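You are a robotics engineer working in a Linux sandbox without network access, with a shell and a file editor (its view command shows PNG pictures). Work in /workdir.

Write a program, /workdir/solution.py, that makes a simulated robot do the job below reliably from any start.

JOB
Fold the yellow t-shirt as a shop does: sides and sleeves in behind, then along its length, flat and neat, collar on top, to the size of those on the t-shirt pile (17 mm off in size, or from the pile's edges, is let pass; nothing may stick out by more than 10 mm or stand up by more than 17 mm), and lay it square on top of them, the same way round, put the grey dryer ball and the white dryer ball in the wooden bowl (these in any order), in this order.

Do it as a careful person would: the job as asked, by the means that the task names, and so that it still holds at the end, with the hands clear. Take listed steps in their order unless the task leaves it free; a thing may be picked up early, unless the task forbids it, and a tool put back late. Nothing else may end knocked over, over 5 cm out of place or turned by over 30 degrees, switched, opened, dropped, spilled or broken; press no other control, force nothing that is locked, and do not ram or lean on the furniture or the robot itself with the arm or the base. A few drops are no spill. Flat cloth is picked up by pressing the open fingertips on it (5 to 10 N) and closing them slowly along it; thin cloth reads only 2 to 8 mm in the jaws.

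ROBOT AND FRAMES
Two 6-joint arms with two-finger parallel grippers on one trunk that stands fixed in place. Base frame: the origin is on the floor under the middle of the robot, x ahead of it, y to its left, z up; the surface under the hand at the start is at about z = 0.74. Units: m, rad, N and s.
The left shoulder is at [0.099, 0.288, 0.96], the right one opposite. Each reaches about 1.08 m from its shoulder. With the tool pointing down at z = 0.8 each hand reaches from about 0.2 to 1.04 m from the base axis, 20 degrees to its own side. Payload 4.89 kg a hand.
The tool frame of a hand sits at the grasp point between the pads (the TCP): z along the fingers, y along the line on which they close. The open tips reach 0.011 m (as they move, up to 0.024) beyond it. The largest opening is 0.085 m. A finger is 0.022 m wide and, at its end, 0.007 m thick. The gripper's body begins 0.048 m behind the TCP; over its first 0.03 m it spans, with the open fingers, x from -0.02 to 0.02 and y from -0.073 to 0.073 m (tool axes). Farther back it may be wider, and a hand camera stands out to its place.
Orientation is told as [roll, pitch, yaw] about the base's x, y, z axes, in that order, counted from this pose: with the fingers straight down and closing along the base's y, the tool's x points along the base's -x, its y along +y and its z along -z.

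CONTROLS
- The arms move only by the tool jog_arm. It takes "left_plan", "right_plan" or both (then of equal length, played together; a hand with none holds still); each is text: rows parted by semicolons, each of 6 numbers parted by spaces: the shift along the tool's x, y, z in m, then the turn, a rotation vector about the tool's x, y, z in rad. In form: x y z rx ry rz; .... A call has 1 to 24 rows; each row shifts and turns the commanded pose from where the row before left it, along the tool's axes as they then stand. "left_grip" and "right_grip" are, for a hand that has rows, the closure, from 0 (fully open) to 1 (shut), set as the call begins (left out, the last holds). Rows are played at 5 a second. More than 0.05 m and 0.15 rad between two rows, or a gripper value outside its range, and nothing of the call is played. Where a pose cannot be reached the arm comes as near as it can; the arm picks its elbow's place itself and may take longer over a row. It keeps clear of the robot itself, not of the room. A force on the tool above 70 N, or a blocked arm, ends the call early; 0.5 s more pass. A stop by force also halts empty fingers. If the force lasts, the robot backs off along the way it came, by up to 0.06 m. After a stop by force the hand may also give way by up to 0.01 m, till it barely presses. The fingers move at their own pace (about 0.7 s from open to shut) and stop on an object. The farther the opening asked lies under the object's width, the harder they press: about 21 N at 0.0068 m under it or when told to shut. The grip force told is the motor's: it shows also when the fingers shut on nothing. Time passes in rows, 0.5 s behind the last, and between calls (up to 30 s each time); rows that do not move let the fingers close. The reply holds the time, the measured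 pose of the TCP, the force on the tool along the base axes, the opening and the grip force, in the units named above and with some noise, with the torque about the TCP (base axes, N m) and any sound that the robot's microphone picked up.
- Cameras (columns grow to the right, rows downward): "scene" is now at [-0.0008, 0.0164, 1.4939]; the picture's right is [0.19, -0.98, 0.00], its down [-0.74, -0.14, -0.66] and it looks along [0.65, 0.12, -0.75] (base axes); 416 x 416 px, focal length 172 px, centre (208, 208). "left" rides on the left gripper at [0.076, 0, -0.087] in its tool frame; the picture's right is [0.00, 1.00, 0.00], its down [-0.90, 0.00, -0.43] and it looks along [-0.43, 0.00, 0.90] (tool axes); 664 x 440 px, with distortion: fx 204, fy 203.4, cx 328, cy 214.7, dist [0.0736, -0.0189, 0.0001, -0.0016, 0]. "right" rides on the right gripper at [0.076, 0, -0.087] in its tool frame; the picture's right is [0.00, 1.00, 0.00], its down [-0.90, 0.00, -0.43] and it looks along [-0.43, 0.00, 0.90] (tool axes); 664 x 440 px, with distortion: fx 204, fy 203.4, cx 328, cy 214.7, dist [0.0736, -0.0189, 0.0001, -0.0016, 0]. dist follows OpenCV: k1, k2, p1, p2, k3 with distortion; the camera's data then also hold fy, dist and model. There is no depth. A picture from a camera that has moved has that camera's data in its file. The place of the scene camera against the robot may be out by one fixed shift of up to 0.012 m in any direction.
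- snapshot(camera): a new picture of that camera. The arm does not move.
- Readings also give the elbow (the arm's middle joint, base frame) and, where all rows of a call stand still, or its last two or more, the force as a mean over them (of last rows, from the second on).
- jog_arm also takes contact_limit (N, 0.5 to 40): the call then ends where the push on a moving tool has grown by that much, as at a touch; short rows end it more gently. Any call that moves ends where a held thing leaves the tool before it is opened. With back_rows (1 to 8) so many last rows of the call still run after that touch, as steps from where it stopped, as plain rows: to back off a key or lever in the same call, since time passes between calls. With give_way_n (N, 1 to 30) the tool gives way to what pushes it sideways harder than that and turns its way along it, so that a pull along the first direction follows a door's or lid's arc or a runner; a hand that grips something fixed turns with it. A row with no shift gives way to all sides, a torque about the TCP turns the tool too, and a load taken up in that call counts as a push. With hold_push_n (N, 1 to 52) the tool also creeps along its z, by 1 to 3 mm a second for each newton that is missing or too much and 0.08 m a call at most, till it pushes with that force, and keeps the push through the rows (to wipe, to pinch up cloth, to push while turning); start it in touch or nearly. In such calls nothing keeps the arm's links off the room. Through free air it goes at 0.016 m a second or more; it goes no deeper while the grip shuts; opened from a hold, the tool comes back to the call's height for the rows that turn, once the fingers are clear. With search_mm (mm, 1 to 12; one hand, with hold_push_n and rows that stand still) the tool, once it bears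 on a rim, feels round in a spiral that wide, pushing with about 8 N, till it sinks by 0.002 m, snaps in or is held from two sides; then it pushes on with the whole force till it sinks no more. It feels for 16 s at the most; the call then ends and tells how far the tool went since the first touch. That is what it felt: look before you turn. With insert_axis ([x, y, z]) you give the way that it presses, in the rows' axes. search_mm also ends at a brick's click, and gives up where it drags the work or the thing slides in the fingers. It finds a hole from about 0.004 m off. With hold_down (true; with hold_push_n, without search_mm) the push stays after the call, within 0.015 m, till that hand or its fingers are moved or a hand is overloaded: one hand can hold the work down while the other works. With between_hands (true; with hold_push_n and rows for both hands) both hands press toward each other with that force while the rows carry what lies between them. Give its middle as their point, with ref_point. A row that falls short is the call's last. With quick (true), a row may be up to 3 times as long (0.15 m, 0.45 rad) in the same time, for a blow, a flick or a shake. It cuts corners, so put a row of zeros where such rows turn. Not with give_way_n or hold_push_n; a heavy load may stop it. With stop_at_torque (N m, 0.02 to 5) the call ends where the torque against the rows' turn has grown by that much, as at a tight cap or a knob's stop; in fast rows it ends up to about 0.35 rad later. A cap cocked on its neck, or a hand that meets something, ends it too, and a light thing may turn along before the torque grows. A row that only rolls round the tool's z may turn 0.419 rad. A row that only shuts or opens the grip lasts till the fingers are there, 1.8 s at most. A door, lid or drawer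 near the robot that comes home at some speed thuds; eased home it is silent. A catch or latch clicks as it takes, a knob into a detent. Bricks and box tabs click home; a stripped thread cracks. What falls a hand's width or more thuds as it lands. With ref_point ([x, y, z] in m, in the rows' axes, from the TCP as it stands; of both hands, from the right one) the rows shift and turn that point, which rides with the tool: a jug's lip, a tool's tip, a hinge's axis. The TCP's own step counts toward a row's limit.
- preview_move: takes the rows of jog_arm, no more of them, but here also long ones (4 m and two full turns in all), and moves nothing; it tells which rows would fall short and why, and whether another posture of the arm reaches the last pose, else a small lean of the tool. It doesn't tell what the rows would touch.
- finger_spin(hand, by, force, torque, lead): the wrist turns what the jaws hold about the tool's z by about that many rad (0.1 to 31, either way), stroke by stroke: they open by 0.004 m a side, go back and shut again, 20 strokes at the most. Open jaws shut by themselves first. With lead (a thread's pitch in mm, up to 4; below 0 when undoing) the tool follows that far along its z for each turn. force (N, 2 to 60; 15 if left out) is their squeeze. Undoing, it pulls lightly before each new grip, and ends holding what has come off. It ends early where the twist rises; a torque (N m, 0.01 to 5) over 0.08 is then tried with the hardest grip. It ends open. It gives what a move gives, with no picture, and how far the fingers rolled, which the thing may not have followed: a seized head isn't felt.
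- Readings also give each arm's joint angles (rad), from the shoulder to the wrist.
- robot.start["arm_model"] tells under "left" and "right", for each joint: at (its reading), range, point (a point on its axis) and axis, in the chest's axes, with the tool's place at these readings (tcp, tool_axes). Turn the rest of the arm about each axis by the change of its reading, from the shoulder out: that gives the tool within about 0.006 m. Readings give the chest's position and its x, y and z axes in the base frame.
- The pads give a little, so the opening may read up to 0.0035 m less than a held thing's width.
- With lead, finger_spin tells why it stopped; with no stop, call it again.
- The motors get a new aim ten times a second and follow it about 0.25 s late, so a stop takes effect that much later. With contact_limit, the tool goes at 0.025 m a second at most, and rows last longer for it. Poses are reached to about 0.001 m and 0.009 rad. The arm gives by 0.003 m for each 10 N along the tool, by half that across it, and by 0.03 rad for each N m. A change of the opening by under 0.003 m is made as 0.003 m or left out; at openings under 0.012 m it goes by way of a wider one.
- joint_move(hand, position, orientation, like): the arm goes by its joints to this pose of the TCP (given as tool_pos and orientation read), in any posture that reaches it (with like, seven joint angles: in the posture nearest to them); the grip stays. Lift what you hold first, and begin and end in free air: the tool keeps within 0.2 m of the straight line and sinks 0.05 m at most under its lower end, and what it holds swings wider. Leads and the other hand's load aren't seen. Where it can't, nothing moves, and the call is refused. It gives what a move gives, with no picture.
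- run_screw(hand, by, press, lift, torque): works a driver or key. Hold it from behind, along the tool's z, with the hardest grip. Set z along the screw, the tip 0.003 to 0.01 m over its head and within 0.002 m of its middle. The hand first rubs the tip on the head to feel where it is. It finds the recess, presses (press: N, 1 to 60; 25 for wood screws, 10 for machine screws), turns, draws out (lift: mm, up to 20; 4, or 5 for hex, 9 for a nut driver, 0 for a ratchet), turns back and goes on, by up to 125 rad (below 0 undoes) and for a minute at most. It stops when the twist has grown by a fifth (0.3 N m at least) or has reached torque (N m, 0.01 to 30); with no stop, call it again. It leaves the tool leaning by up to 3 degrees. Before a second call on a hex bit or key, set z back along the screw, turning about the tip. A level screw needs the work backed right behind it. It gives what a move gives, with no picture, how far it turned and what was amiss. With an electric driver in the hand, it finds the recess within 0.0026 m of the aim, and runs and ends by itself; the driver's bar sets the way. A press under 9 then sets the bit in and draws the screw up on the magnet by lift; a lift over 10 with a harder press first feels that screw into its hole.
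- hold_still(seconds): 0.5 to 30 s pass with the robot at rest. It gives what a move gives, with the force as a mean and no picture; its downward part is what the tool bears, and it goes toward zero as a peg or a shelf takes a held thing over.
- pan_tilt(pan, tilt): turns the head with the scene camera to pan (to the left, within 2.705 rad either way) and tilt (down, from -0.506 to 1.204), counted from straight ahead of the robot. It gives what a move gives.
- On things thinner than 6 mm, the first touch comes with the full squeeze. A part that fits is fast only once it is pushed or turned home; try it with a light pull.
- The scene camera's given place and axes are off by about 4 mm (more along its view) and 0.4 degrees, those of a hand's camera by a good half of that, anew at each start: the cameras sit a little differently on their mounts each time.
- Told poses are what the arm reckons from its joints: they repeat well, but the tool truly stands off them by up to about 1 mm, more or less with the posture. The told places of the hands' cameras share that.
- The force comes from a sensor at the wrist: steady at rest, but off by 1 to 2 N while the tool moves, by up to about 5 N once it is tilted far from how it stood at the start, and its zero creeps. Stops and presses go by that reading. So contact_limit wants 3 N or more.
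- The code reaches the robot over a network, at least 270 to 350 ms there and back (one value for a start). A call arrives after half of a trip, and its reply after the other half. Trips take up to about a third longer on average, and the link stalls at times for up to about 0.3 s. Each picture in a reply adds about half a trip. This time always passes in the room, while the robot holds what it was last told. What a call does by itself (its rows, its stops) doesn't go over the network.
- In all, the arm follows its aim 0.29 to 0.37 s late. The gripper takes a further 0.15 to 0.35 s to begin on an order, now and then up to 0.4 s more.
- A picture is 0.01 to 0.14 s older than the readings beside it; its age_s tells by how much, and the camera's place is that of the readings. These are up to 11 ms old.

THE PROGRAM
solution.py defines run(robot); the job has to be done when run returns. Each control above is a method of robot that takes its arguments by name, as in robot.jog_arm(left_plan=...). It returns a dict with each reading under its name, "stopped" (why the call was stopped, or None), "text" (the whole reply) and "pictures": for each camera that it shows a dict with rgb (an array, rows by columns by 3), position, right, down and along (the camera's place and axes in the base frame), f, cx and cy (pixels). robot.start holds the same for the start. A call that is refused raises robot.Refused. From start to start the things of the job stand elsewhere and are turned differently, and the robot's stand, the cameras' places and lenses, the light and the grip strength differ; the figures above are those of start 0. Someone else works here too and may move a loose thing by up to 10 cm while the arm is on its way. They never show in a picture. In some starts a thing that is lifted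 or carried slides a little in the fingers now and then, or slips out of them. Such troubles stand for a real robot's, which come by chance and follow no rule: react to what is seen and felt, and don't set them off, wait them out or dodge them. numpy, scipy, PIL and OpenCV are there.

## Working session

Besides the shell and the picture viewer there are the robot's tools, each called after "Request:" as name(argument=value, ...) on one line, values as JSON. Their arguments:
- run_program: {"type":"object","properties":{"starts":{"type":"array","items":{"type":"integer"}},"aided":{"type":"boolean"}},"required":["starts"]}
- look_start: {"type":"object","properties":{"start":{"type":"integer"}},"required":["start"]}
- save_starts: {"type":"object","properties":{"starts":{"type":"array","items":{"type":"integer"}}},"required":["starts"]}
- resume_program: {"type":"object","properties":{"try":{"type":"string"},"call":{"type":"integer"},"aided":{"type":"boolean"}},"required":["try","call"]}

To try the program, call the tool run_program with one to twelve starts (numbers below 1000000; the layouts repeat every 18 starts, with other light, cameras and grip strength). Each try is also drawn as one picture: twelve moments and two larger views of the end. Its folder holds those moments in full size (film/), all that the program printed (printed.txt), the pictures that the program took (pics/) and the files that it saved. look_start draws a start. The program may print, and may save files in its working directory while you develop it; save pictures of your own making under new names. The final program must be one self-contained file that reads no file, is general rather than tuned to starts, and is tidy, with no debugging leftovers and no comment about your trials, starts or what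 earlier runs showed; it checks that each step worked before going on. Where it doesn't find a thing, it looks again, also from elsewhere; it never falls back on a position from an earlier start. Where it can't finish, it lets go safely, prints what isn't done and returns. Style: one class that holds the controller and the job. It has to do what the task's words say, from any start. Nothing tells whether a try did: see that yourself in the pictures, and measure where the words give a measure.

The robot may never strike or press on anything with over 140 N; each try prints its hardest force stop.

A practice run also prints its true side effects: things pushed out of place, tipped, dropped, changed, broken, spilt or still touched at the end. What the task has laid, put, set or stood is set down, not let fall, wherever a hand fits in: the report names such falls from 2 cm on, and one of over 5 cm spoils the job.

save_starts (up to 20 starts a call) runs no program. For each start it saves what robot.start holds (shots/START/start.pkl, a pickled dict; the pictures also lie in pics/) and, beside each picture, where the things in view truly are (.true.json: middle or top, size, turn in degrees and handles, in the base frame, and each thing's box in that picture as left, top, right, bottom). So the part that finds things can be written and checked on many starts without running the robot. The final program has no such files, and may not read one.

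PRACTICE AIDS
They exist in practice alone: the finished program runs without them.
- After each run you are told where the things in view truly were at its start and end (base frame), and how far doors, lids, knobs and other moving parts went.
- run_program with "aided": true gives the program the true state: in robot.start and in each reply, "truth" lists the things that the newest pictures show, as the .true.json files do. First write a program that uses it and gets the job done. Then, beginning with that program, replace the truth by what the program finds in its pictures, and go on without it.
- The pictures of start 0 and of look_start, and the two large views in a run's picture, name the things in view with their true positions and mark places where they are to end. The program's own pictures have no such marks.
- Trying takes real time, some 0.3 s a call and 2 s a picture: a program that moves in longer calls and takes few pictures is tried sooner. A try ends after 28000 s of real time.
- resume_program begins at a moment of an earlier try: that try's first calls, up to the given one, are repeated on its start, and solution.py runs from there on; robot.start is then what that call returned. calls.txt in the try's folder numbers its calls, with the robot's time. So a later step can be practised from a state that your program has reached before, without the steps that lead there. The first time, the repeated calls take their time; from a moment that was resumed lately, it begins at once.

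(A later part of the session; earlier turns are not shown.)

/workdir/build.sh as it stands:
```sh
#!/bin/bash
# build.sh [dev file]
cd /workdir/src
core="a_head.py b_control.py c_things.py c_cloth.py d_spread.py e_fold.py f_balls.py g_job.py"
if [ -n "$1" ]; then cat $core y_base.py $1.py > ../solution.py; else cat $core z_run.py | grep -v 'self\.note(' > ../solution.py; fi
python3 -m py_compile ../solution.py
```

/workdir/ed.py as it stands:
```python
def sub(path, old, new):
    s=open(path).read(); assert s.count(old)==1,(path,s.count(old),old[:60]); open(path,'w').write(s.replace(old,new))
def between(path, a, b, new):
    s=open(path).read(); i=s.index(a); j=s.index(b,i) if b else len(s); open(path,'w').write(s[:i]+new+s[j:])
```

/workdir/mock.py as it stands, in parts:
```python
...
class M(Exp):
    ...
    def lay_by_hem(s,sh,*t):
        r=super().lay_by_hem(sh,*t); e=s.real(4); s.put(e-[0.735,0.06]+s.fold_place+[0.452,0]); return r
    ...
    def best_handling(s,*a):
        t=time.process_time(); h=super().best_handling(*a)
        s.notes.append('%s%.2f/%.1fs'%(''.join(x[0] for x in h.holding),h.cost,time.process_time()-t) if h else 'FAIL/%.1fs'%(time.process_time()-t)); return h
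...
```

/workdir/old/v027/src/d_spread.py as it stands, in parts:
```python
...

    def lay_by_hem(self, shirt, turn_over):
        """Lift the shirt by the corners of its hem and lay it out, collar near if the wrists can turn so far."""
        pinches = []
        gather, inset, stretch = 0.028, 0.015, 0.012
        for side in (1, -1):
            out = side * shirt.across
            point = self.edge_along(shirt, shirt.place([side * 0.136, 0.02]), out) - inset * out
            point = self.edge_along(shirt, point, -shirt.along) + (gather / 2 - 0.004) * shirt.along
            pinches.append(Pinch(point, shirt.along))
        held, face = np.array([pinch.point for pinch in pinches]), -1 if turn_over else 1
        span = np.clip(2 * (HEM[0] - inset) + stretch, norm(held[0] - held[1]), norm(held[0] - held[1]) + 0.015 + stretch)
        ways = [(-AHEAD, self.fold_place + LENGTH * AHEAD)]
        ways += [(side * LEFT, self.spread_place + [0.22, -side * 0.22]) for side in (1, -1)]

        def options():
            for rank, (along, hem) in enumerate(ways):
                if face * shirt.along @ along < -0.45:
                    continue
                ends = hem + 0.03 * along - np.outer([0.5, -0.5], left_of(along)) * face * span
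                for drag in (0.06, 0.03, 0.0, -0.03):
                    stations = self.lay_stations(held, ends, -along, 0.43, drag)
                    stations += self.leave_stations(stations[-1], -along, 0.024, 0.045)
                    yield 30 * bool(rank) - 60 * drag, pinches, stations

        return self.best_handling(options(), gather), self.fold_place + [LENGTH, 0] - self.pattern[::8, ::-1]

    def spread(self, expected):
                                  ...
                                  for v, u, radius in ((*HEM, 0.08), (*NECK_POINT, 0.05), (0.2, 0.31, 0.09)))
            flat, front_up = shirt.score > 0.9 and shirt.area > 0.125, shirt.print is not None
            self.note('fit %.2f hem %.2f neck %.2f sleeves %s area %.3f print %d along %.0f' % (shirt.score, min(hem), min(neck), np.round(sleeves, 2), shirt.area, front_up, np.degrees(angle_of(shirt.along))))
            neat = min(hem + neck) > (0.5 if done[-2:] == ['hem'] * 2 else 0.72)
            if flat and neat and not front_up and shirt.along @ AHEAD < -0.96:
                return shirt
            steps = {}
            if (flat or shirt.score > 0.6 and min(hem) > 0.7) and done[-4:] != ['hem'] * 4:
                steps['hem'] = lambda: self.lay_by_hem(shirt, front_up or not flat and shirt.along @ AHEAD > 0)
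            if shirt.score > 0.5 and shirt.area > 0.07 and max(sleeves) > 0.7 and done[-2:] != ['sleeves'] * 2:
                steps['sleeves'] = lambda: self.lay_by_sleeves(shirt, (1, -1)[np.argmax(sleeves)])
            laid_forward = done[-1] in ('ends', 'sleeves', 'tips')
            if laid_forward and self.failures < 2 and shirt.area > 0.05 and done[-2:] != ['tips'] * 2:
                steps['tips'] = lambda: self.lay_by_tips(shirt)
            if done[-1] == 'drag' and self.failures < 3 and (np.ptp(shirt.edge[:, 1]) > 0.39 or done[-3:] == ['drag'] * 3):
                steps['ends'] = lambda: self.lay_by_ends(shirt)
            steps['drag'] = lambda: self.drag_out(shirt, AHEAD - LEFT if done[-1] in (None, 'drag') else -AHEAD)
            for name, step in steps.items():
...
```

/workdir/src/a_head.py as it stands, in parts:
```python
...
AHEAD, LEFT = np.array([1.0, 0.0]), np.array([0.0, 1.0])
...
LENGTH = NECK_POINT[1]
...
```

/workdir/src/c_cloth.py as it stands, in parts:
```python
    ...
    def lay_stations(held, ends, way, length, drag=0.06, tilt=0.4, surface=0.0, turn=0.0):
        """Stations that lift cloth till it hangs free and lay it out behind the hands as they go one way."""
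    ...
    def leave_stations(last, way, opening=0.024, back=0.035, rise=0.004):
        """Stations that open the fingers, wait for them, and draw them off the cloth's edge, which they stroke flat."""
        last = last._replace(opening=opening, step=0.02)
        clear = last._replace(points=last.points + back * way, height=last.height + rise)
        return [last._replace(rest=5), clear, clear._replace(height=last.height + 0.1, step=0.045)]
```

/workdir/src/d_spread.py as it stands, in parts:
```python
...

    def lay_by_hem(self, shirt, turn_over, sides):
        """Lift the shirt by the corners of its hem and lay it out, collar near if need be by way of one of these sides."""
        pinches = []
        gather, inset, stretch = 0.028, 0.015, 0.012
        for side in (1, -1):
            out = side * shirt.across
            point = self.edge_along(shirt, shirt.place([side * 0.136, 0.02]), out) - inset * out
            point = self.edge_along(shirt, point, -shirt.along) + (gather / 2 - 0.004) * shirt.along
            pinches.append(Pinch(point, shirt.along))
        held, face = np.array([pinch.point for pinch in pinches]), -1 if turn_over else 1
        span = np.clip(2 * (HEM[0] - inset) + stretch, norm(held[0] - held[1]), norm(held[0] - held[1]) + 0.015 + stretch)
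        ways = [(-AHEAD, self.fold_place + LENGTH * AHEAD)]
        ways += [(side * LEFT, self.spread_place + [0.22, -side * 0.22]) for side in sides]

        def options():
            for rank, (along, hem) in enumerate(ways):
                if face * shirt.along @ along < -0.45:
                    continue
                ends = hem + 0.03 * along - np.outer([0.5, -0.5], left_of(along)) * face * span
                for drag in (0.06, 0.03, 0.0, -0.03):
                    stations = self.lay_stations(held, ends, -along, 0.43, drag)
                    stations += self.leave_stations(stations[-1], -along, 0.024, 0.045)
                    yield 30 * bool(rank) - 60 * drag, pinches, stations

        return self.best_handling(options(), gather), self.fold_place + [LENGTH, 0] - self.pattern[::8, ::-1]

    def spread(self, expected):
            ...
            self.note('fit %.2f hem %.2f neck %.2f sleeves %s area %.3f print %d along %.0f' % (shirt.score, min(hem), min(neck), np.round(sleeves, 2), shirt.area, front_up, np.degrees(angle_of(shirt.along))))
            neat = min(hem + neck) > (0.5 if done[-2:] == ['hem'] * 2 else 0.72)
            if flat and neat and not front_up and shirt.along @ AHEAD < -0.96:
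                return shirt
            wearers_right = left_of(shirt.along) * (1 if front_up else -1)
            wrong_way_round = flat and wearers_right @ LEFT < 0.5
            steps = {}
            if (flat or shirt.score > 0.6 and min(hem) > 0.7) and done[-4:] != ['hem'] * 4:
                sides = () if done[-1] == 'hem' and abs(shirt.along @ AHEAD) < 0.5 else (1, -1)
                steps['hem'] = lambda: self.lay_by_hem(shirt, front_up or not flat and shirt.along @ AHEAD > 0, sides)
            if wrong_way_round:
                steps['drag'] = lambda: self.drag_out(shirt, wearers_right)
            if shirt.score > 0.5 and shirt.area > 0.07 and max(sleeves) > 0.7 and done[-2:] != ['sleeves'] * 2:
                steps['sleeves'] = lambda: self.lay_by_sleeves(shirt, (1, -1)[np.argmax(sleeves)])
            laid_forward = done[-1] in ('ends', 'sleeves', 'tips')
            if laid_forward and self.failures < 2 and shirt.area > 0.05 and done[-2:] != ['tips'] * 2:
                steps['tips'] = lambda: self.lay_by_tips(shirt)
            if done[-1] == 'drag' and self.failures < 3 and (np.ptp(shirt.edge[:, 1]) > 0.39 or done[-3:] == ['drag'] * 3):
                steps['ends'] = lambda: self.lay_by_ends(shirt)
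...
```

```bash
cd /workdir; export OMP_NUM_THREADS=1 OPENBLAS_NUM_THREADS=1; mkdir -p old/v032 && cp -r src old/v032/
python3 - <<'E'
from ed import *
p='src/d_spread.py'
sub(p,'''    def lay_by_hem(self, shirt, turn_over, sides):
        """Lift the shirt by the corners of its hem and lay it out, collar near if need be by way of one of these sides."""
''','''    def lay_by_hem(self, shirt, turn_over):
        """Lift the shirt by the corners of its hem and lay it out with the collar near, if the hands need not cross."""
''')
between(p,"        ways = [(-AHEAD, self.fold_place + LENGTH * AHEAD)]","        return self.best_handling(options(), gather), self.fold_place",'''        ends = self.fold_place + (LENGTH - 0.03) * AHEAD + np.outer([0.5, -0.5], LEFT) * face * span

        def options():
            for drag in (0.06, 0.03, 0.0, -0.03) if face * shirt.along @ AHEAD < 0.45 else ():
                stations = self.lay_stations(held, ends, AHEAD, 0.43, drag)
                yield -60 * drag, pinches, stations + self.leave_stations(stations[-1], AHEAD, 0.024, 0.045)

''')
sub(p,'''                sides = () if done[-1] == 'hem' and abs(shirt.along @ AHEAD) < 0.5 else (1, -1)
                steps['hem'] = lambda: self.lay_by_hem(shirt, front_up or not flat and shirt.along @ AHEAD > 0, sides)
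''','''                steps['hem'] = lambda: self.lay_by_hem(shirt, front_up or not flat and shirt.along @ AHEAD > 0)
''')
E
sed -n '/def lay_by_hem/,/def spread/p' src/d_spread.py; cat ed.py; ./build.sh y_exp; python3 mock.py "range(18)" 2>&1 | tail -25
```

```text
    def lay_by_hem(self, shirt, turn_over):
        """Lift the shirt by the corners of its hem and lay it out with the collar near, if the hands need not cross."""
        pinches = []
        gather, inset, stretch = 0.028, 0.015, 0.012
        for side in (1, -1):
            out = side * shirt.across
            point = self.edge_along(shirt, shirt.place([side * 0.136, 0.02]), out) - inset * out
            point = self.edge_along(shirt, point, -shirt.along) + (gather / 2 - 0.004) * shirt.along
            pinches.append(Pinch(point, shirt.along))
        held, face = np.array([pinch.point for pinch in pinches]), -1 if turn_over else 1
        span = np.clip(2 * (HEM[0] - inset) + stretch, norm(held[0] - held[1]), norm(held[0] - held[1]) + 0.015 + stretch)
        ends = self.fold_place + (LENGTH - 0.03) * AHEAD + np.outer([0.5, -0.5], LEFT) * face * span

        def options():
            for drag in (0.06, 0.03, 0.0, -0.03) if face * shirt.along @ AHEAD < 0.45 else ():
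                stations = self.lay_stations(held, ends, AHEAD, 0.43, drag)
                yield -60 * drag, pinches, stations + self.leave_stations(stations[-1], AHEAD, 0.024, 0.045)

        return self.best_handling(options(), gather), self.fold_place + [LENGTH, 0] - self.pattern[::8, ::-1]

    def spread(self, expected):
def sub(path, old, new):
    s=open(path).read(); assert s.count(old)==1,(path,s.count(old),old[:60]); open(path,'w').write(s.replace(old,new))
def between(path, a, b, new):
    s=open(path).read(); i=s.index(a); j=s.index(b,i) if b else len(s); open(path,'w').write(s[:i]+new+s[j:])
0 [0.33 0.02] [0.31 0.06] t 336 cpu 7 pics 35 l0.01/0.1s lr0.03/0.1s rl0.03/0.7s rl-3.55/0.3s lr0.14/0.1s lr0.02/0.2s rl0.05/0.1s lr0.02/0.2s F F F F F F F balls [0.028 0.024] 
1 [0.3 0. ] [0.28 0.  ] t 312 cpu 8 pics 33 l0.01/0.1s lr0.03/0.1s rl0.03/0.9s rl-3.57/0.3s rl0.06/0.2s lr0.06/0.1s rl0.05/0.1s lr1.13/0.3s F F F F F NOFOLLOW F balls [0.028 0.024] 
2 [0.47 0.  ] [0.45 0.  ] t 339 cpu 7 pics 35 l0.13/0.1s lr0.03/0.1s rl0.03/0.3s rl-2.32/0.3s lr0.12/0.1s rl0.22/0.2s rl0.05/0.1s lr0.25/0.2s F F F F F F F balls [0.027 0.024] 
3 [ 0.3  -0.06] [ 0.28 -0.01] t 295 cpu 7 pics 32 l0.01/0.1s lr0.03/0.1s rl0.03/0.4s rl-3.57/0.3s rl0.05/0.2s lr0.07/0.1s rl0.05/0.1s lr0.84/0.2s F F F F F NOFOLLOW F balls [0.027 0.024] 
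4 [0.43 0.  ] [0.41 0.  ] t 321 cpu 7 pics 34 l0.06/0.1s lr0.03/0.1s rl0.03/0.3s rl-3.01/0.3s lr0.10/0.1s rl0.17/0.2s rl0.05/0.1s lr0.37/0.2s F F F F F F F balls [0.027 0.024] 
5 [0.51 0.01] [0.49 0.02] t 400 cpu 8 pics 42 F <pile -0.35> l0.16/0.1s lr0.10/0.2s rl0.09/0.3s rl-1.43/0.3s lr0.17/0.1s rl0.40/0.2s rl0.05/0.1s lr0.13/0.2s F F F F F F F F <pile -0.13> balls [0.028 0.023] 
6 [ 0.3  -0.05] [0.28 0.01] t 312 cpu 7 pics 33 l0.01/0.1s lr0.03/0.1s rl0.03/0.5s rl-3.57/0.3s rl0.07/0.2s lr0.05/0.1s rl0.05/0.1s lr10.91/0.4s F F F F F NOFOLLOW F balls [0.028 0.024] 
7 [ 0.3  -0.16] [ 0.28 -0.08] t 345 cpu 8 pics 41 F <bowl 0.19> l0.23/0.2s lr0.03/0.1s rl0.02/0.5s rl-3.57/0.3s lr0.02/0.1s lr0.18/0.1s rl0.02/0.1s FAIL/0.4s F <pile -0.44> lr0.36/0.2s F F F F F F F F <bowl 0.04> F <pile -0.77> balls [0.027 0.024] 
8 [0.39 0.  ] [0.31 0.07] t 304 cpu 7 pics 33 l0.01/0.1s lr0.03/0.1s rl0.02/0.3s rl-3.55/0.3s lr0.15/0.1s lr0.02/0.1s rl0.02/0.1s lr0.02/0.1s F F F F F F F balls [0.027 0.024] 
9 [ 0.48 -0.04] [0.46 0.  ] t 339 cpu 7 pics 34 l0.15/0.1s lr0.05/0.2s rl0.05/0.3s rl-2.15/0.3s lr0.16/0.1s rl0.22/0.2s rl0.05/0.1s lr0.81/0.2s F F F F F F F balls [0.028 0.024] 
10 [0.43 0.  ] [0.41 0.  ] t 321 cpu 7 pics 34 l0.06/0.1s lr0.03/0.1s rl0.03/0.3s rl-3.01/0.2s lr0.09/0.1s rl0.17/0.2s rl0.05/0.1s lr0.49/0.2s F F F F F F F balls [0.029 0.023] 
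11 [0.43 0.  ] [0.41 0.  ] t 338 cpu 7 pics 35 l0.06/0.1s lr0.03/0.1s rl0.03/0.3s rl-3.01/0.2s lr0.10/0.1s rl0.17/0.2s rl0.05/0.1s lr0.05/0.1s F F F F F F F balls [0.028 0.024] 
12 [0.32 0.  ] [0.3 0. ] t 337 cpu 7 pics 35 l0.01/0.1s lr0.03/0.1s rl0.03/0.7s rl-3.57/0.2s rl0.06/0.2s lr0.06/0.1s rl0.05/0.1s lr0.03/0.2s F F F F F F F balls [0.028 0.024] 
13 [ 0.48 -0.16] [ 0.46 -0.08] t 352 cpu 9 pics 41 F <bowl 0.19> r0.43/0.2s lr0.15/0.2s rl0.14/0.8s rl-2.12/0.2s rl0.38/0.1s rl0.57/0.1s rl0.05/0.1s FAIL/0.4s F <pile -0.44> lr0.27/0.2s F F F F F F F F <bowl 0.02> F <pile -0.81> balls [0.027 0.024] 
14 [0.47 0.  ] [0.45 0.  ] t 339 cpu 7 pics 35 l0.13/0.2s lr0.03/0.1s rl0.03/0.3s rl-2.32/0.3s lr0.12/0.1s rl0.22/0.2s rl0.05/0.1s lr0.64/0.2s F F F F F F F balls [0.027 0.024] 
15 [0.35 0.  ] [0.3  0.06] t 337 cpu 7 pics 35 l0.01/0.1s lr0.03/0.1s rl0.03/0.4s rl-3.57/0.3s lr0.15/0.1s lr0.02/0.2s rl0.05/0.1s lr0.02/0.1s F F F F F F F balls [0.028 0.023] 
16 [0.41 0.  ] [0.36 0.06] t 337 cpu 7 pics 35 l0.02/0.1s lr0.03/0.1s rl0.03/0.3s rl-3.39/0.3s lr0.14/0.1s lr0.02/0.2s rl0.05/0.1s lr0.02/0.2s F F F F F F F balls [0.028 0.024] 
17 [0.57 0.01] [0.55 0.04] t 322 cpu 7 pics 33 l0.39/0.1s lr0.94/0.2s rl0.95/0.3s rl1.20/0.9s lr0.49/0.1s rl1.32/0.1s rl0.05/0.1s lr0.64/0.2s F F F F F F F balls [0.028 0.024] 
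```

```bash
cd /workdir; ./build.sh; grep -c 'note(' solution.py; python3 -c "import solution; print(solution.run)"; python3 -m pyflakes solution.py 2>&1 | head; wc solution.py; grep -n 'truth\|open(\|^class ' solution.py; mkdir -p old/v033 && cp -r src solution.py old/v033/
```

```text
0
<function run at 0x7fc32ac891c0>
python3.13: No module named pyflakes
 1556 10978 90312 solution.py
196:class Halted(Exception):
200:class ShirtJob:
```

Request:
run_program(starts=[1024,1025,1026,1027,1028,1029,1030,1031,1032,1033,1034,1035])

```text
start 1024: the program ran to its end; ended at 348 s after 160 calls; force stops 0; side effects: none; picture: runs/033_start1024/film.png
truly, at the start (base frame, m): yellow t-shirt middle [0.545, 0.489, 0.766], its own corners (two of the hem, then the upper outer ends) [[0.563, 0.482, 0.741], [0.529, 0.54, 0.741], [0.508, 0.576, 0.745], [0.611, 0.415, 0.741]], the middle of its top edge [0.546, 0.604, 0.741], 24% lying open; grey dryer ball middle [0.84, -0.097, 0.765], turned -98.0 degrees; bowl top [0.742, 0.362, 0.746], turned -67.0 degrees; white dryer ball middle [0.728, -0.309, 0.765], turned -83.0 degrees; folded blue t-shirt middle [0.516, -0.314, 0.771], turned -90.0 degrees; folded green t-shirt middle [0.515, -0.324, 0.75], turned -93.0 degrees; wooden bowl middle [0.742, 0.362, 0.763], turned -67.0 degrees
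truly, at the end (base frame, m): yellow t-shirt middle [0.503, -0.313, 0.794], its own corners (two of the hem, then the upper outer ends) [[0.599, -0.285, 0.795], [0.582, -0.326, 0.79], [0.532, -0.286, 0.788], [0.529, -0.357, 0.798]], the middle of its top edge [0.615, -0.314, 0.783], 28% lying open; grey dryer ball middle [0.716, 0.368, 0.771], turned -111.0 degrees; bowl top [0.742, 0.362, 0.746], turned -67.0 degrees; white dryer ball middle [0.767, 0.359, 0.771], turned -87.0 degrees; folded blue t-shirt middle [0.517, -0.314, 0.771], turned -90.0 degrees; folded green t-shirt middle [0.515, -0.324, 0.75], turned -93.0 degrees; wooden bowl middle [0.742, 0.362, 0.763], turned -67.0 degrees

start 1025: the program ran to its end; ended at 323 s after 145 calls; force stops 0; side effects: none; picture: runs/033_start1025/film.png
truly, at the start (base frame, m): yellow t-shirt middle [0.735, 0.302, 0.766], its own corners (two of the hem, then the upper outer ends) [[0.752, 0.294, 0.741], [0.723, 0.354, 0.741], [0.703, 0.392, 0.745], [0.795, 0.224, 0.741]], the middle of its top edge [0.743, 0.417, 0.741], 24% lying open; grey dryer ball middle [0.923, -0.341, 0.765], turned -56.0 degrees; bowl top [0.96, 0.426, 0.746], turned -104.0 degrees; white dryer ball middle [0.916, -0.441, 0.765], turned -103.0 degrees
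truly, at the end (base frame, m): yellow t-shirt middle [0.711, -0.331, 0.793], its own corners (two of the hem, then the upper outer ends) [[0.806, -0.306, 0.789], [0.807, -0.352, 0.792], [0.737, -0.308, 0.789], [0.733, -0.37, 0.794]], the middle of its top edge [0.821, -0.342, 0.784], 27% lying open; grey dryer ball middle [0.935, 0.426, 0.771], turned -62.0 degrees; bowl top [0.96, 0.426, 0.746], turned -104.0 degrees; white dryer ball middle [0.985, 0.425, 0.771], turned -103.0 degrees; folded blue t-shirt middle [0.723, -0.332, 0.771], turned -93.0 degrees; folded green t-shirt middle [0.721, -0.344, 0.75], turned -96.0 degrees

start 1026: the program ran to its end; ended at 321 s after 146 calls; force stops 0; side effects: none; picture: runs/033_start1026/film.png
truly, at the start (base frame, m): yellow t-shirt middle [0.494, 0.42, 0.766], its own corners (two of the hem, then the upper outer ends) [[0.513, 0.415, 0.741], [0.472, 0.468, 0.741], [0.446, 0.502, 0.745], [0.568, 0.355, 0.741]], the middle of its top edge [0.48, 0.534, 0.741], 24% lying open; grey dryer ball middle [0.778, -0.198, 0.765], turned -91.0 degrees; bowl top [0.662, 0.4, 0.746], turned -110.0 degrees; white dryer ball middle [0.672, -0.347, 0.765], turned -103.0 degrees; wooden bowl middle [0.662, 0.4, 0.763], turned -110.0 degrees; folded blue t-shirt middle [0.473, -0.317, 0.771], turned -90.0 degrees; folded green t-shirt middle [0.472, -0.326, 0.75], turned -93.0 degrees
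truly, at the end (base frame, m): yellow t-shirt middle [0.467, -0.315, 0.793], its own corners (two of the hem, then the upper outer ends) [[0.556, -0.296, 0.799], [0.554, -0.33, 0.797], [0.483, -0.301, 0.787], [0.486, -0.371, 0.795]], the middle of its top edge [0.563, -0.312, 0.783], 27% lying open; grey dryer ball middle [0.687, 0.397, 0.771], turned -99.0 degrees; bowl top [0.663, 0.4, 0.746], turned -110.0 degrees; white dryer ball middle [0.636, 0.404, 0.771], turned -115.0 degrees; folded blue t-shirt middle [0.473, -0.317, 0.771], turned -90.0 degrees; folded green t-shirt middle [0.472, -0.326, 0.75], turned -93.0 degrees; wooden bowl middle [0.663, 0.4, 0.763], turned -110.0 degrees

start 1027: the program ran to its end; ended at 597 s after 256 calls; force stops 0; side effects: none; picture: runs/033_start1027/film.png
truly, at the start (base frame, m): yellow t-shirt middle [0.354, 0.384, 0.766], its own corners (two of the hem, then the upper outer ends) [[0.369, 0.373, 0.741], [0.354, 0.438, 0.741], [0.345, 0.479, 0.745], [0.394, 0.294, 0.741]], the middle of its top edge [0.389, 0.494, 0.741], 23% lying open; grey dryer ball middle [0.479, -0.232, 0.765], turned -78.0 degrees; bowl top [0.628, 0.461, 0.746], turned -64.0 degrees; white dryer ball middle [0.608, -0.27, 0.765], turned -88.0 degrees; wooden bowl middle [0.628, 0.461, 0.763], turned -64.0 degrees
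truly, at the end (base frame, m): yellow t-shirt middle [0.361, -0.391, 0.794], its own corners (two of the hem, then the upper outer ends) [[0.443, -0.357, 0.794], [0.441, -0.389, 0.789], [0.37, -0.401, 0.786], [0.352, -0.36, 0.796]], the middle of its top edge [0.476, -0.373, 0.783], 28% lying open; grey dryer ball middle [0.592, 0.452, 0.771], turned -38.0 degrees; bowl top [0.628, 0.461, 0.746], turned -64.0 degrees; white dryer ball middle [0.654, 0.466, 0.771], turned -113.0 degrees; folded blue t-shirt middle [0.368, -0.388, 0.771], turned -84.0 degrees; folded green t-shirt middle [0.369, -0.393, 0.75], turned -86.0 degrees; wooden bowl middle [0.628, 0.461, 0.763], turned -64.0 degrees
A go at folding the t-shirt onto the pile ended early: the shirt is not true to the pile.

start 1028: the program ran to its end; ended at 355 s after 157 calls; force stops 0; side effects: none; picture: runs/033_start1028/film.png
truly, at the start (base frame, m): yellow t-shirt middle [0.611, 0.424, 0.766], its own corners (two of the hem, then the upper outer ends) [[0.629, 0.421, 0.741], [0.584, 0.47, 0.741], [0.555, 0.501, 0.745], [0.691, 0.366, 0.741]], the middle of its top edge [0.586, 0.536, 0.741], 24% lying open; grey dryer ball middle [0.925, -0.195, 0.765], turned -117.0 degrees; bowl top [0.843, 0.452, 0.746], turned -94.0 degrees; white dryer ball middle [0.864, -0.4, 0.765], turned -64.0 degrees; folded blue t-shirt middle [0.606, -0.427, 0.771], turned -84.0 degrees; wooden bowl middle [0.843, 0.452, 0.763], turned -94.0 degrees; folded green t-shirt middle [0.608, -0.432, 0.75], turned -87.0 degrees
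truly, at the end (base frame, m): yellow t-shirt middle [0.597, -0.428, 0.794], its own corners (two of the hem, then the upper outer ends) [[0.694, -0.394, 0.795], [0.699, -0.447, 0.795], [0.6, -0.369, 0.791], [0.63, -0.434, 0.792]], the middle of its top edge [0.708, -0.429, 0.788], 28% lying open; grey dryer ball middle [0.821, 0.453, 0.771], turned -117.0 degrees; bowl top [0.843, 0.452, 0.746], turned -94.0 degrees; white dryer ball middle [0.872, 0.453, 0.771], turned -67.0 degrees; folded blue t-shirt middle [0.606, -0.427, 0.771], turned -84.0 degrees; folded green t-shirt middle [0.608, -0.432, 0.75], turned -87.0 degrees

start 1029: the program ran to its end; ended at 298 s after 134 calls; force stops 0; side effects: none; picture: runs/033_start1029/film.png
truly, at the start (base frame, m): yellow t-shirt middle [0.321, 0.374, 0.766], its own corners (two of the hem, then the upper outer ends) [[0.339, 0.368, 0.741], [0.303, 0.424, 0.741], [0.28, 0.46, 0.745], [0.389, 0.303, 0.741]], the middle of its top edge [0.317, 0.489, 0.741], 24% lying open; grey dryer ball middle [0.693, -0.32, 0.765], turned -119.0 degrees; bowl top [0.542, 0.274, 0.746], turned -89.0 degrees; white dryer ball middle [0.641, -0.406, 0.765], turned -117.0 degrees; wooden bowl middle [0.542, 0.274, 0.763], turned -89.0 degrees; folded blue t-shirt middle [0.379, -0.399, 0.771], turned -88.0 degrees
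truly, at the end (base frame, m): yellow t-shirt middle [0.366, -0.4, 0.795], its own corners (two of the hem, then the upper outer ends) [[0.458, -0.375, 0.791], [0.462, -0.4, 0.792], [0.363, -0.449, 0.791], [0.397, -0.384, 0.788]], the middle of its top edge [0.476, -0.396, 0.785], 27% lying open; grey dryer ball middle [0.526, 0.251, 0.771], turned -129.0 degrees; bowl top [0.542, 0.274, 0.746], turned -89.0 degrees; white dryer ball middle [0.557, 0.292, 0.771], turned -63.0 degrees; folded blue t-shirt middle [0.379, -0.399, 0.771], turned -88.0 degrees; wooden bowl middle [0.542, 0.274, 0.763], turned -89.0 degrees; folded green t-shirt middle [0.379, -0.407, 0.75], turned -90.0 degrees

start 1030: the program ran to its end; ended at 328 s after 146 calls; force stops 0; side effects: none; picture: runs/033_start1030/film.png
truly, at the start (base frame, m): yellow t-shirt middle [0.574, 0.255, 0.766], its own corners (two of the hem, then the upper outer ends) [[0.591, 0.246, 0.741], [0.565, 0.308, 0.741], [0.548, 0.346, 0.745], [0.63, 0.173, 0.741]], the middle of its top edge [0.589, 0.369, 0.741], 24% lying open; grey dryer ball middle [0.782, -0.323, 0.765], turned -82.0 degrees; bowl top [0.796, 0.45, 0.746], turned -63.0 degrees; white dryer ball middle [0.837, -0.48, 0.765], turned -106.0 degrees; folded blue t-shirt middle [0.574, -0.441, 0.771], turned -94.0 degrees; folded green t-shirt middle [0.572, -0.454, 0.75], turned -97.0 degrees
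truly, at the end (base frame, m): yellow t-shirt middle [0.564, -0.437, 0.794], its own corners (two of the hem, then the upper outer ends) [[0.656, -0.437, 0.793], [0.656, -0.471, 0.796], [0.581, -0.466, 0.791], [0.588, -0.488, 0.795]], the middle of its top edge [0.672, -0.452, 0.784], 26% lying open; grey dryer ball middle [0.774, 0.445, 0.771], turned -75.0 degrees; bowl top [0.796, 0.45, 0.746], turned -63.0 degrees; white dryer ball middle [0.823, 0.452, 0.771], turned -75.0 degrees; folded blue t-shirt middle [0.574, -0.441, 0.771], turned -94.0 degrees; folded green t-shirt middle [0.572, -0.454, 0.75], turned -97.0 degrees

start 1031: the program ran to its end; ended at 1522 s after 619 calls; force stops 0; side effects: none; picture: runs/033_start1031/film.png
truly, at the start (base frame, m): yellow t-shirt middle [0.651, 0.487, 0.766], its own corners (two of the hem, then the upper outer ends) [[0.668, 0.479, 0.741], [0.64, 0.539, 0.741], [0.621, 0.577, 0.745], [0.71, 0.408, 0.741]], the middle of its top edge [0.661, 0.602, 0.741], 24% lying open; grey dryer ball middle [0.928, -0.128, 0.765], turned -108.0 degrees; bowl top [0.896, 0.532, 0.746], turned -103.0 degrees; white dryer ball middle [0.901, -0.276, 0.765], turned -103.0 degrees; wooden bowl middle [0.896, 0.532, 0.763], turned -103.0 degrees
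truly, at the end (base frame, m): yellow t-shirt middle [0.643, -0.134, 0.793], its own corners (two of the hem, then the upper outer ends) [[0.727, -0.096, 0.793], [0.759, -0.215, 0.777], [0.641, -0.103, 0.79], [0.685, -0.164, 0.79]], the middle of its top edge [0.744, -0.107, 0.783], 28% lying open; grey dryer ball middle [0.871, 0.528, 0.771], turned -33.0 degrees; bowl top [0.896, 0.532, 0.746], turned -103.0 degrees; white dryer ball middle [0.922, 0.531, 0.771], turned -95.0 degrees; folded blue t-shirt middle [0.66, -0.132, 0.771], turned -76.0 degrees; folded green t-shirt middle [0.663, -0.129, 0.75], turned -78.0 degrees
Handling the shirt was broken off: the fingers caught too little cloth
A go at folding the t-shirt onto the pile ended early: the shirt is not true to the pile.
A go at folding the t-shirt onto the pile ended early: the shirt is not true to the pile.
A go at folding the t-shirt onto the pile ended early: the shirt is not true to the pile.
Handling the shirt was broken off: the fingers caught too little cloth
Handling the shirt was broken off: the fingers caught too little cloth

start 1032: the program ran to its end; ended at 872 s after 381 calls; force stops 1, the hardest at 70 N; side effects: none; picture: runs/033_start1032/film.png
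truly, at the start (base frame, m): yellow t-shirt middle [0.354, 0.476, 0.766], its own corners (two of the hem, then the upper outer ends) [[0.37, 0.465, 0.741], [0.351, 0.529, 0.741], [0.338, 0.569, 0.745], [0.401, 0.389, 0.741]], the middle of its top edge [0.381, 0.587, 0.741], 24% lying open; grey dryer ball middle [0.597, -0.302, 0.765], turned -68.0 degrees; bowl top [0.592, 0.304, 0.746], turned -59.0 degrees; white dryer ball middle [0.677, -0.347, 0.765], turned -107.0 degrees; wooden bowl middle [0.592, 0.304, 0.763], turned -59.0 degrees; folded blue t-shirt middle [0.358, -0.367, 0.771], turned -86.0 degrees; folded green t-shirt middle [0.36, -0.373, 0.75], turned -89.0 degrees
truly, at the end (base frame, m): yellow t-shirt middle [0.346, -0.369, 0.793], its own corners (two of the hem, then the upper outer ends) [[0.431, -0.339, 0.786], [0.443, -0.392, 0.789], [0.359, -0.442, 0.795], [0.36, -0.391, 0.803]], the middle of its top edge [0.451, -0.377, 0.783], 27% lying open; grey dryer ball middle [0.579, 0.287, 0.771], turned -78.0 degrees; bowl top [0.592, 0.304, 0.746], turned -59.0 degrees; white dryer ball middle [0.611, 0.326, 0.771], turned -54.0 degrees; folded blue t-shirt middle [0.358, -0.367, 0.771], turned -86.0 degrees; folded green t-shirt middle [0.36, -0.373, 0.75], turned -89.0 degrees; wooden bowl middle [0.592, 0.304, 0.763], turned -59.0 degrees
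A go at folding the t-shirt onto the pile ended early: the shirt is not true to the pile.
Handling the shirt was broken off: the fingers caught too little cloth
Handling the shirt was broken off: stopped in row 4 (left hand): the force on the tool passed its limit at 70 N (the readings are from after the stop); the commanded pose is now the measured one
A go at folding the t-shirt onto the pile ended early: the shirt could not be spread flat.

start 1033: the program ran to its end; ended at 438 s after 213 calls; force stops 0; side effects: none; picture: runs/033_start1033/film.png
truly, at the start (base frame, m): yellow t-shirt middle [0.409, 0.011, 0.766], its own corners (two of the hem, then the upper outer ends) [[0.428, 0.007, 0.741], [0.386, 0.059, 0.741], [0.359, 0.092, 0.745], [0.485, -0.052, 0.741]], the middle of its top edge [0.393, 0.125, 0.741], 24% lying open; grey dryer ball middle [0.721, -0.731, 0.765], turned -97.0 degrees; bowl top [0.577, 0.045, 0.746], turned -90.0 degrees; white dryer ball middle [0.624, -0.74, 0.765], turned -127.0 degrees; wooden bowl middle [0.577, 0.045, 0.763], turned -90.0 degrees; folded blue t-shirt middle [0.419, -0.775, 0.771], turned -78.0 degrees; folded green t-shirt middle [0.421, -0.777, 0.75], turned -80.0 degrees
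truly, at the end (base frame, m): yellow t-shirt middle [0.424, -0.772, 0.793], its own corners (two of the hem, then the upper outer ends) [[0.513, -0.721, 0.796], [0.531, -0.762, 0.792], [0.453, -0.83, 0.791], [0.445, -0.781, 0.798]], the middle of its top edge [0.53, -0.76, 0.795], 26% lying open; grey dryer ball middle [0.554, 0.021, 0.771], turned -90.0 degrees; bowl top [0.576, 0.045, 0.746], turned -84.0 degrees; white dryer ball middle [0.594, 0.06, 0.771], turned -85.0 degrees; wooden bowl middle [0.576, 0.045, 0.763], turned -84.0 degrees

start 1034: the program ran to its end; ended at 897 s after 387 calls; force stops 0; side effects: none; picture: runs/033_start1034/film.png
truly, at the start (base frame, m): yellow t-shirt middle [0.475, 0.352, 0.766], its own corners (two of the hem, then the upper outer ends) [[0.494, 0.349, 0.741], [0.45, 0.399, 0.741], [0.422, 0.431, 0.745], [0.554, 0.293, 0.741]], the middle of its top edge [0.453, 0.465, 0.741], 24% lying open; grey dryer ball middle [0.763, -0.246, 0.765], turned -108.0 degrees; bowl top [0.662, 0.345, 0.746], turned -111.0 degrees; white dryer ball middle [0.696, -0.382, 0.765], turned -100.0 degrees; wooden bowl middle [0.662, 0.345, 0.763], turned -111.0 degrees; folded blue t-shirt middle [0.464, -0.299, 0.771], turned -80.0 degrees; folded green t-shirt middle [0.467, -0.301, 0.75], turned -83.0 degrees
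truly, at the end (base frame, m): yellow t-shirt middle [0.455, -0.297, 0.795], its own corners (two of the hem, then the upper outer ends) [[0.535, -0.269, 0.796], [0.542, -0.303, 0.791], [0.5, -0.329, 0.792], [0.483, -0.34, 0.8]], the middle of its top edge [0.541, -0.285, 0.783], 26% lying open; grey dryer ball middle [0.646, 0.319, 0.772], turned -103.0 degrees; bowl top [0.662, 0.345, 0.746], turned -111.0 degrees; white dryer ball middle [0.67, 0.362, 0.772], turned -48.0 degrees; folded blue t-shirt middle [0.465, -0.299, 0.771], turned -80.0 degrees; folded green t-shirt middle [0.467, -0.301, 0.75], turned -83.0 degrees; wooden bowl middle [0.662, 0.345, 0.763], turned -111.0 degrees
A go at folding the t-shirt onto the pile ended early: the shirt is not true to the pile.
A go at folding the t-shirt onto the pile ended early: the shirt is not true to the pile.
Handling the shirt was broken off: stopped in row 3 (left hand): the held thing left the tool; the commanded pose is now the measured one

start 1035: the program ran to its end; ended at 342 s after 156 calls; force stops 0; side effects: none; picture: runs/033_start1035/film.png
truly, at the start (base frame, m): yellow t-shirt middle [0.639, 0.383, 0.766], its own corners (two of the hem, then the upper outer ends) [[0.657, 0.376, 0.741], [0.626, 0.435, 0.741], [0.606, 0.472, 0.745], [0.702, 0.307, 0.741]], the middle of its top edge [0.645, 0.498, 0.741], 24% lying open; grey dryer ball middle [0.948, -0.212, 0.765], turned -87.0 degrees; bowl top [0.843, 0.313, 0.746], turned -105.0 degrees; white dryer ball middle [0.889, -0.429, 0.765], turned -118.0 degrees; wooden bowl middle [0.843, 0.313, 0.763], turned -105.0 degrees; folded blue t-shirt middle [0.62, -0.427, 0.771], turned -99.0 degrees
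truly, at the end (base frame, m): yellow t-shirt middle [0.611, -0.423, 0.794], its own corners (two of the hem, then the upper outer ends) [[0.701, -0.429, 0.792], [0.699, -0.471, 0.795], [0.607, -0.476, 0.79], [0.642, -0.372, 0.795]], the middle of its top edge [0.719, -0.44, 0.784], 27% lying open; grey dryer ball middle [0.82, 0.321, 0.771], turned -106.0 degrees; bowl top [0.843, 0.313, 0.746], turned -105.0 degrees; white dryer ball middle [0.869, 0.307, 0.771], turned -118.0 degrees; folded blue t-shirt middle [0.62, -0.427, 0.771], turned -99.0 degrees; folded green t-shirt middle [0.617, -0.44, 0.75], turned -102.0 degrees
```

```bash
cd /workdir; export OMP_NUM_THREADS=1 OPENBLAS_NUM_THREADS=1; ./build.sh y_exp; cat final.py judge.py; python3 final.py 033 "{1024:(0.517,-0.314,0),1025:(0.723,-0.332,-3),1026:(0.473,-0.317,0),1027:(0.368,-0.388,6),1028:(0.606,-0.427,6),1029:(0.379,-0.399,2),1030:(0.574,-0.441,-4),1031:(0.66,-0.132,14),1032:(0.358,-0.367,4),1033:(0.419,-0.775,12),1034:(0.465,-0.299,10),1035:(0.62,-0.427,-9)}" 4; ./build.sh
```

```text
import sys
from seen import *
exec(open('balldata.py').read().split('items=[]')[0])
# final.py RUN "{start:(x,y,yaw)}" : last stereo pair over the pile
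def pairs(d):
    H=hand_pics(d); J=[json.load(open(p[:-4]+'.json')) for p in H]
    return H,[k for k in range(1,len(H)) if H[k][-8:]==H[k-1][-8:] and abs(norm(np.subtract(J[k]['position'],J[k-1]['position']))-0.09)<0.003]
def view(pics,mid,a):
    g=level_grid((-.15,-.13),(.15,.13),CELL,0)[::-1,::-1,:2]@axes_of(heading(a))+mid; G=[grain(p) for p in pics]; M=[]
    for mm in range(64):
        P=np.dstack([g,np.full(g.shape[:2],0.782+mm/1000)]); A,B=(np.nan_to_num(sample(f,p,P)) for f,p in zip(G,pics)); M.append(cv2.GaussianBlur(A*B,(0,0),0.007/CELL))
    h=cv2.medianBlur(np.uint8(np.argmax(M,0)*(np.max(M,0)>0.2)),11)
    return h
if __name__=='__main__':
    ims=[];Ls=[]
    for s,(x,y,yaw) in eval(sys.argv[2]).items():
        d=f'runs/{sys.argv[1]}_start{s}'; H,K=pairs(d); k=K[-1]; mid=np.array([x,y]); a=np.radians(yaw+90)
        ims.append(on_pile(H[k-1],mid,a,0.15,0.0008)); Ls.append('%d #%d'%(s,k-1))
        h=view([fix(load(H[j])) for j in (k-1,k)],mid,a); inner=h[18:-18,16:-16]
        ims.append(cv2.resize(cv2.applyColorMap(np.uint8(np.clip((h-10.)*7.3,0,255)),cv2.COLORMAP_JET)[...,::-1].copy(),(325,375))); Ls.append('max %d med %d'%(inner.max(),np.median(h[h>5])))
    mont(ims,'v/a.png',cols=int(sys.argv[3]),labels=Ls)
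import sys,pickle
from final import *
class R: start=pickle.load(open('shots/17/start.pkl','rb'))
c=ShirtJob(R); c.note=lambda *a:None
def balanced(d,path):
    # colour balance from the first two pictures, as the program does
    H=hand_pics(d); hand='left' if 'left' in path else 'right'; p=fix(load(H[0 if hand=='left' else 1]))
    grid=level_grid(c.bounds[0]+0.05,c.bounds[1]-0.05,0.01,0.74)
    col=np.nanmedian([sample(f,p,grid) for f in cv2.split(p['rgb'])],(1,2)); pic=fix(load(path))
    pic['rgb']=np.uint8(np.clip(pic['rgb']*(TABLE_TINT*col[1]/col)+0.5,0,255)); pic['hand']=hand; return pic
def judge(run,s,k,kp=None,true=None):
    d=f'runs/{run}_start{s}'; H=hand_pics(d); c.bounds=bounds(s)
    if true: pile=Thing(np.array(true[:2]),heading(np.radians(true[2]+90)),PILE_HALF,0,0.782)
    else: pile=c.pile_in(balanced(d,H[kp]),np.array([0.55,-0.4]),0.6)
    c.things={'pile':pile}; pic=balanced(d,H[k]); shirt=c.shirt_in(pic,pile.middle)
    box,stray=c.box_of(shirt,pile.axis); seen=(shirt.edge-pile.middle)@axes_of(pile.axis).T
    beyond=np.array([seen.max(0),-seen.min(0)])-PACKET/2
    print(s,k,'pile',pile.middle.round(3),np.degrees(angle_of(pile.axis)).round(1),'far,left,near,right',(beyond.ravel()*1000).round(),'size',(beyond.sum(0)*1000).round(),'own',((2*box.half-PACKET)*1000).round(),'turn %.1f'%np.degrees(wrapped(angle_of(box.axis)-angle_of(pile.axis))),'stray %.0f misfit %.0f'%(stray*1000,c.collar_misfit(shirt,box)*1000))
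    return on_pile(H[k],pile.middle,angle_of(pile.axis),0.15,0.001)
if __name__=='__main__':
    A=eval(sys.argv[2]); mont([judge(sys.argv[1],*a) for a in A],'v/a.png',cols=int(sys.argv[3]),labels=['%d #%d'%a[:2] for a in A])
numpy/_core/fromnumeric.py:3860: RuntimeWarning: Mean of empty slice.
  return _methods._mean(a, axis=axis, dtype=dtype,
numpy/_core/_methods.py:144: RuntimeWarning: invalid value encountered in scalar divide
  ret = ret.dtype.type(ret / rcount)
Traceback (most recent call last):
  File "/workdir/final.py", line 20, in <module>
    ims.append(cv2.resize(cv2.applyColorMap(np.uint8(np.clip((h-10.)*7.3,0,255)),cv2.COLORMAP_JET)[...,::-1].copy(),(325,375))); Ls.append('max %d med %d'%(inner.max(),np.median(h[h>5])))
                                                                                                                                           ~~~~~~~~~~~~~~~^~~~~~~~~~~~~~~~~~~~~~~~~~~~~~~~
ValueError: cannot convert float NaN to integer
```

View /workdir/v/a.png

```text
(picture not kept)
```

```bash
cd /workdir; export OMP_NUM_THREADS=1 OPENBLAS_NUM_THREADS=1; ./build.sh y_exp; python3 final.py 033 "{1024:(0.517,-0.314,-90),1025:(0.723,-0.332,-93),1026:(0.473,-0.317,-90),1027:(0.368,-0.388,-84),1028:(0.606,-0.427,-84),1029:(0.379,-0.399,-88),1030:(0.574,-0.441,-94),1032:(0.358,-0.367,-86),1034:(0.465,-0.299,-80),1035:(0.62,-0.427,-99)}" 6; ./build.sh; cmp solution.py old/v033/solution.py
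```

```text
(no output)
```

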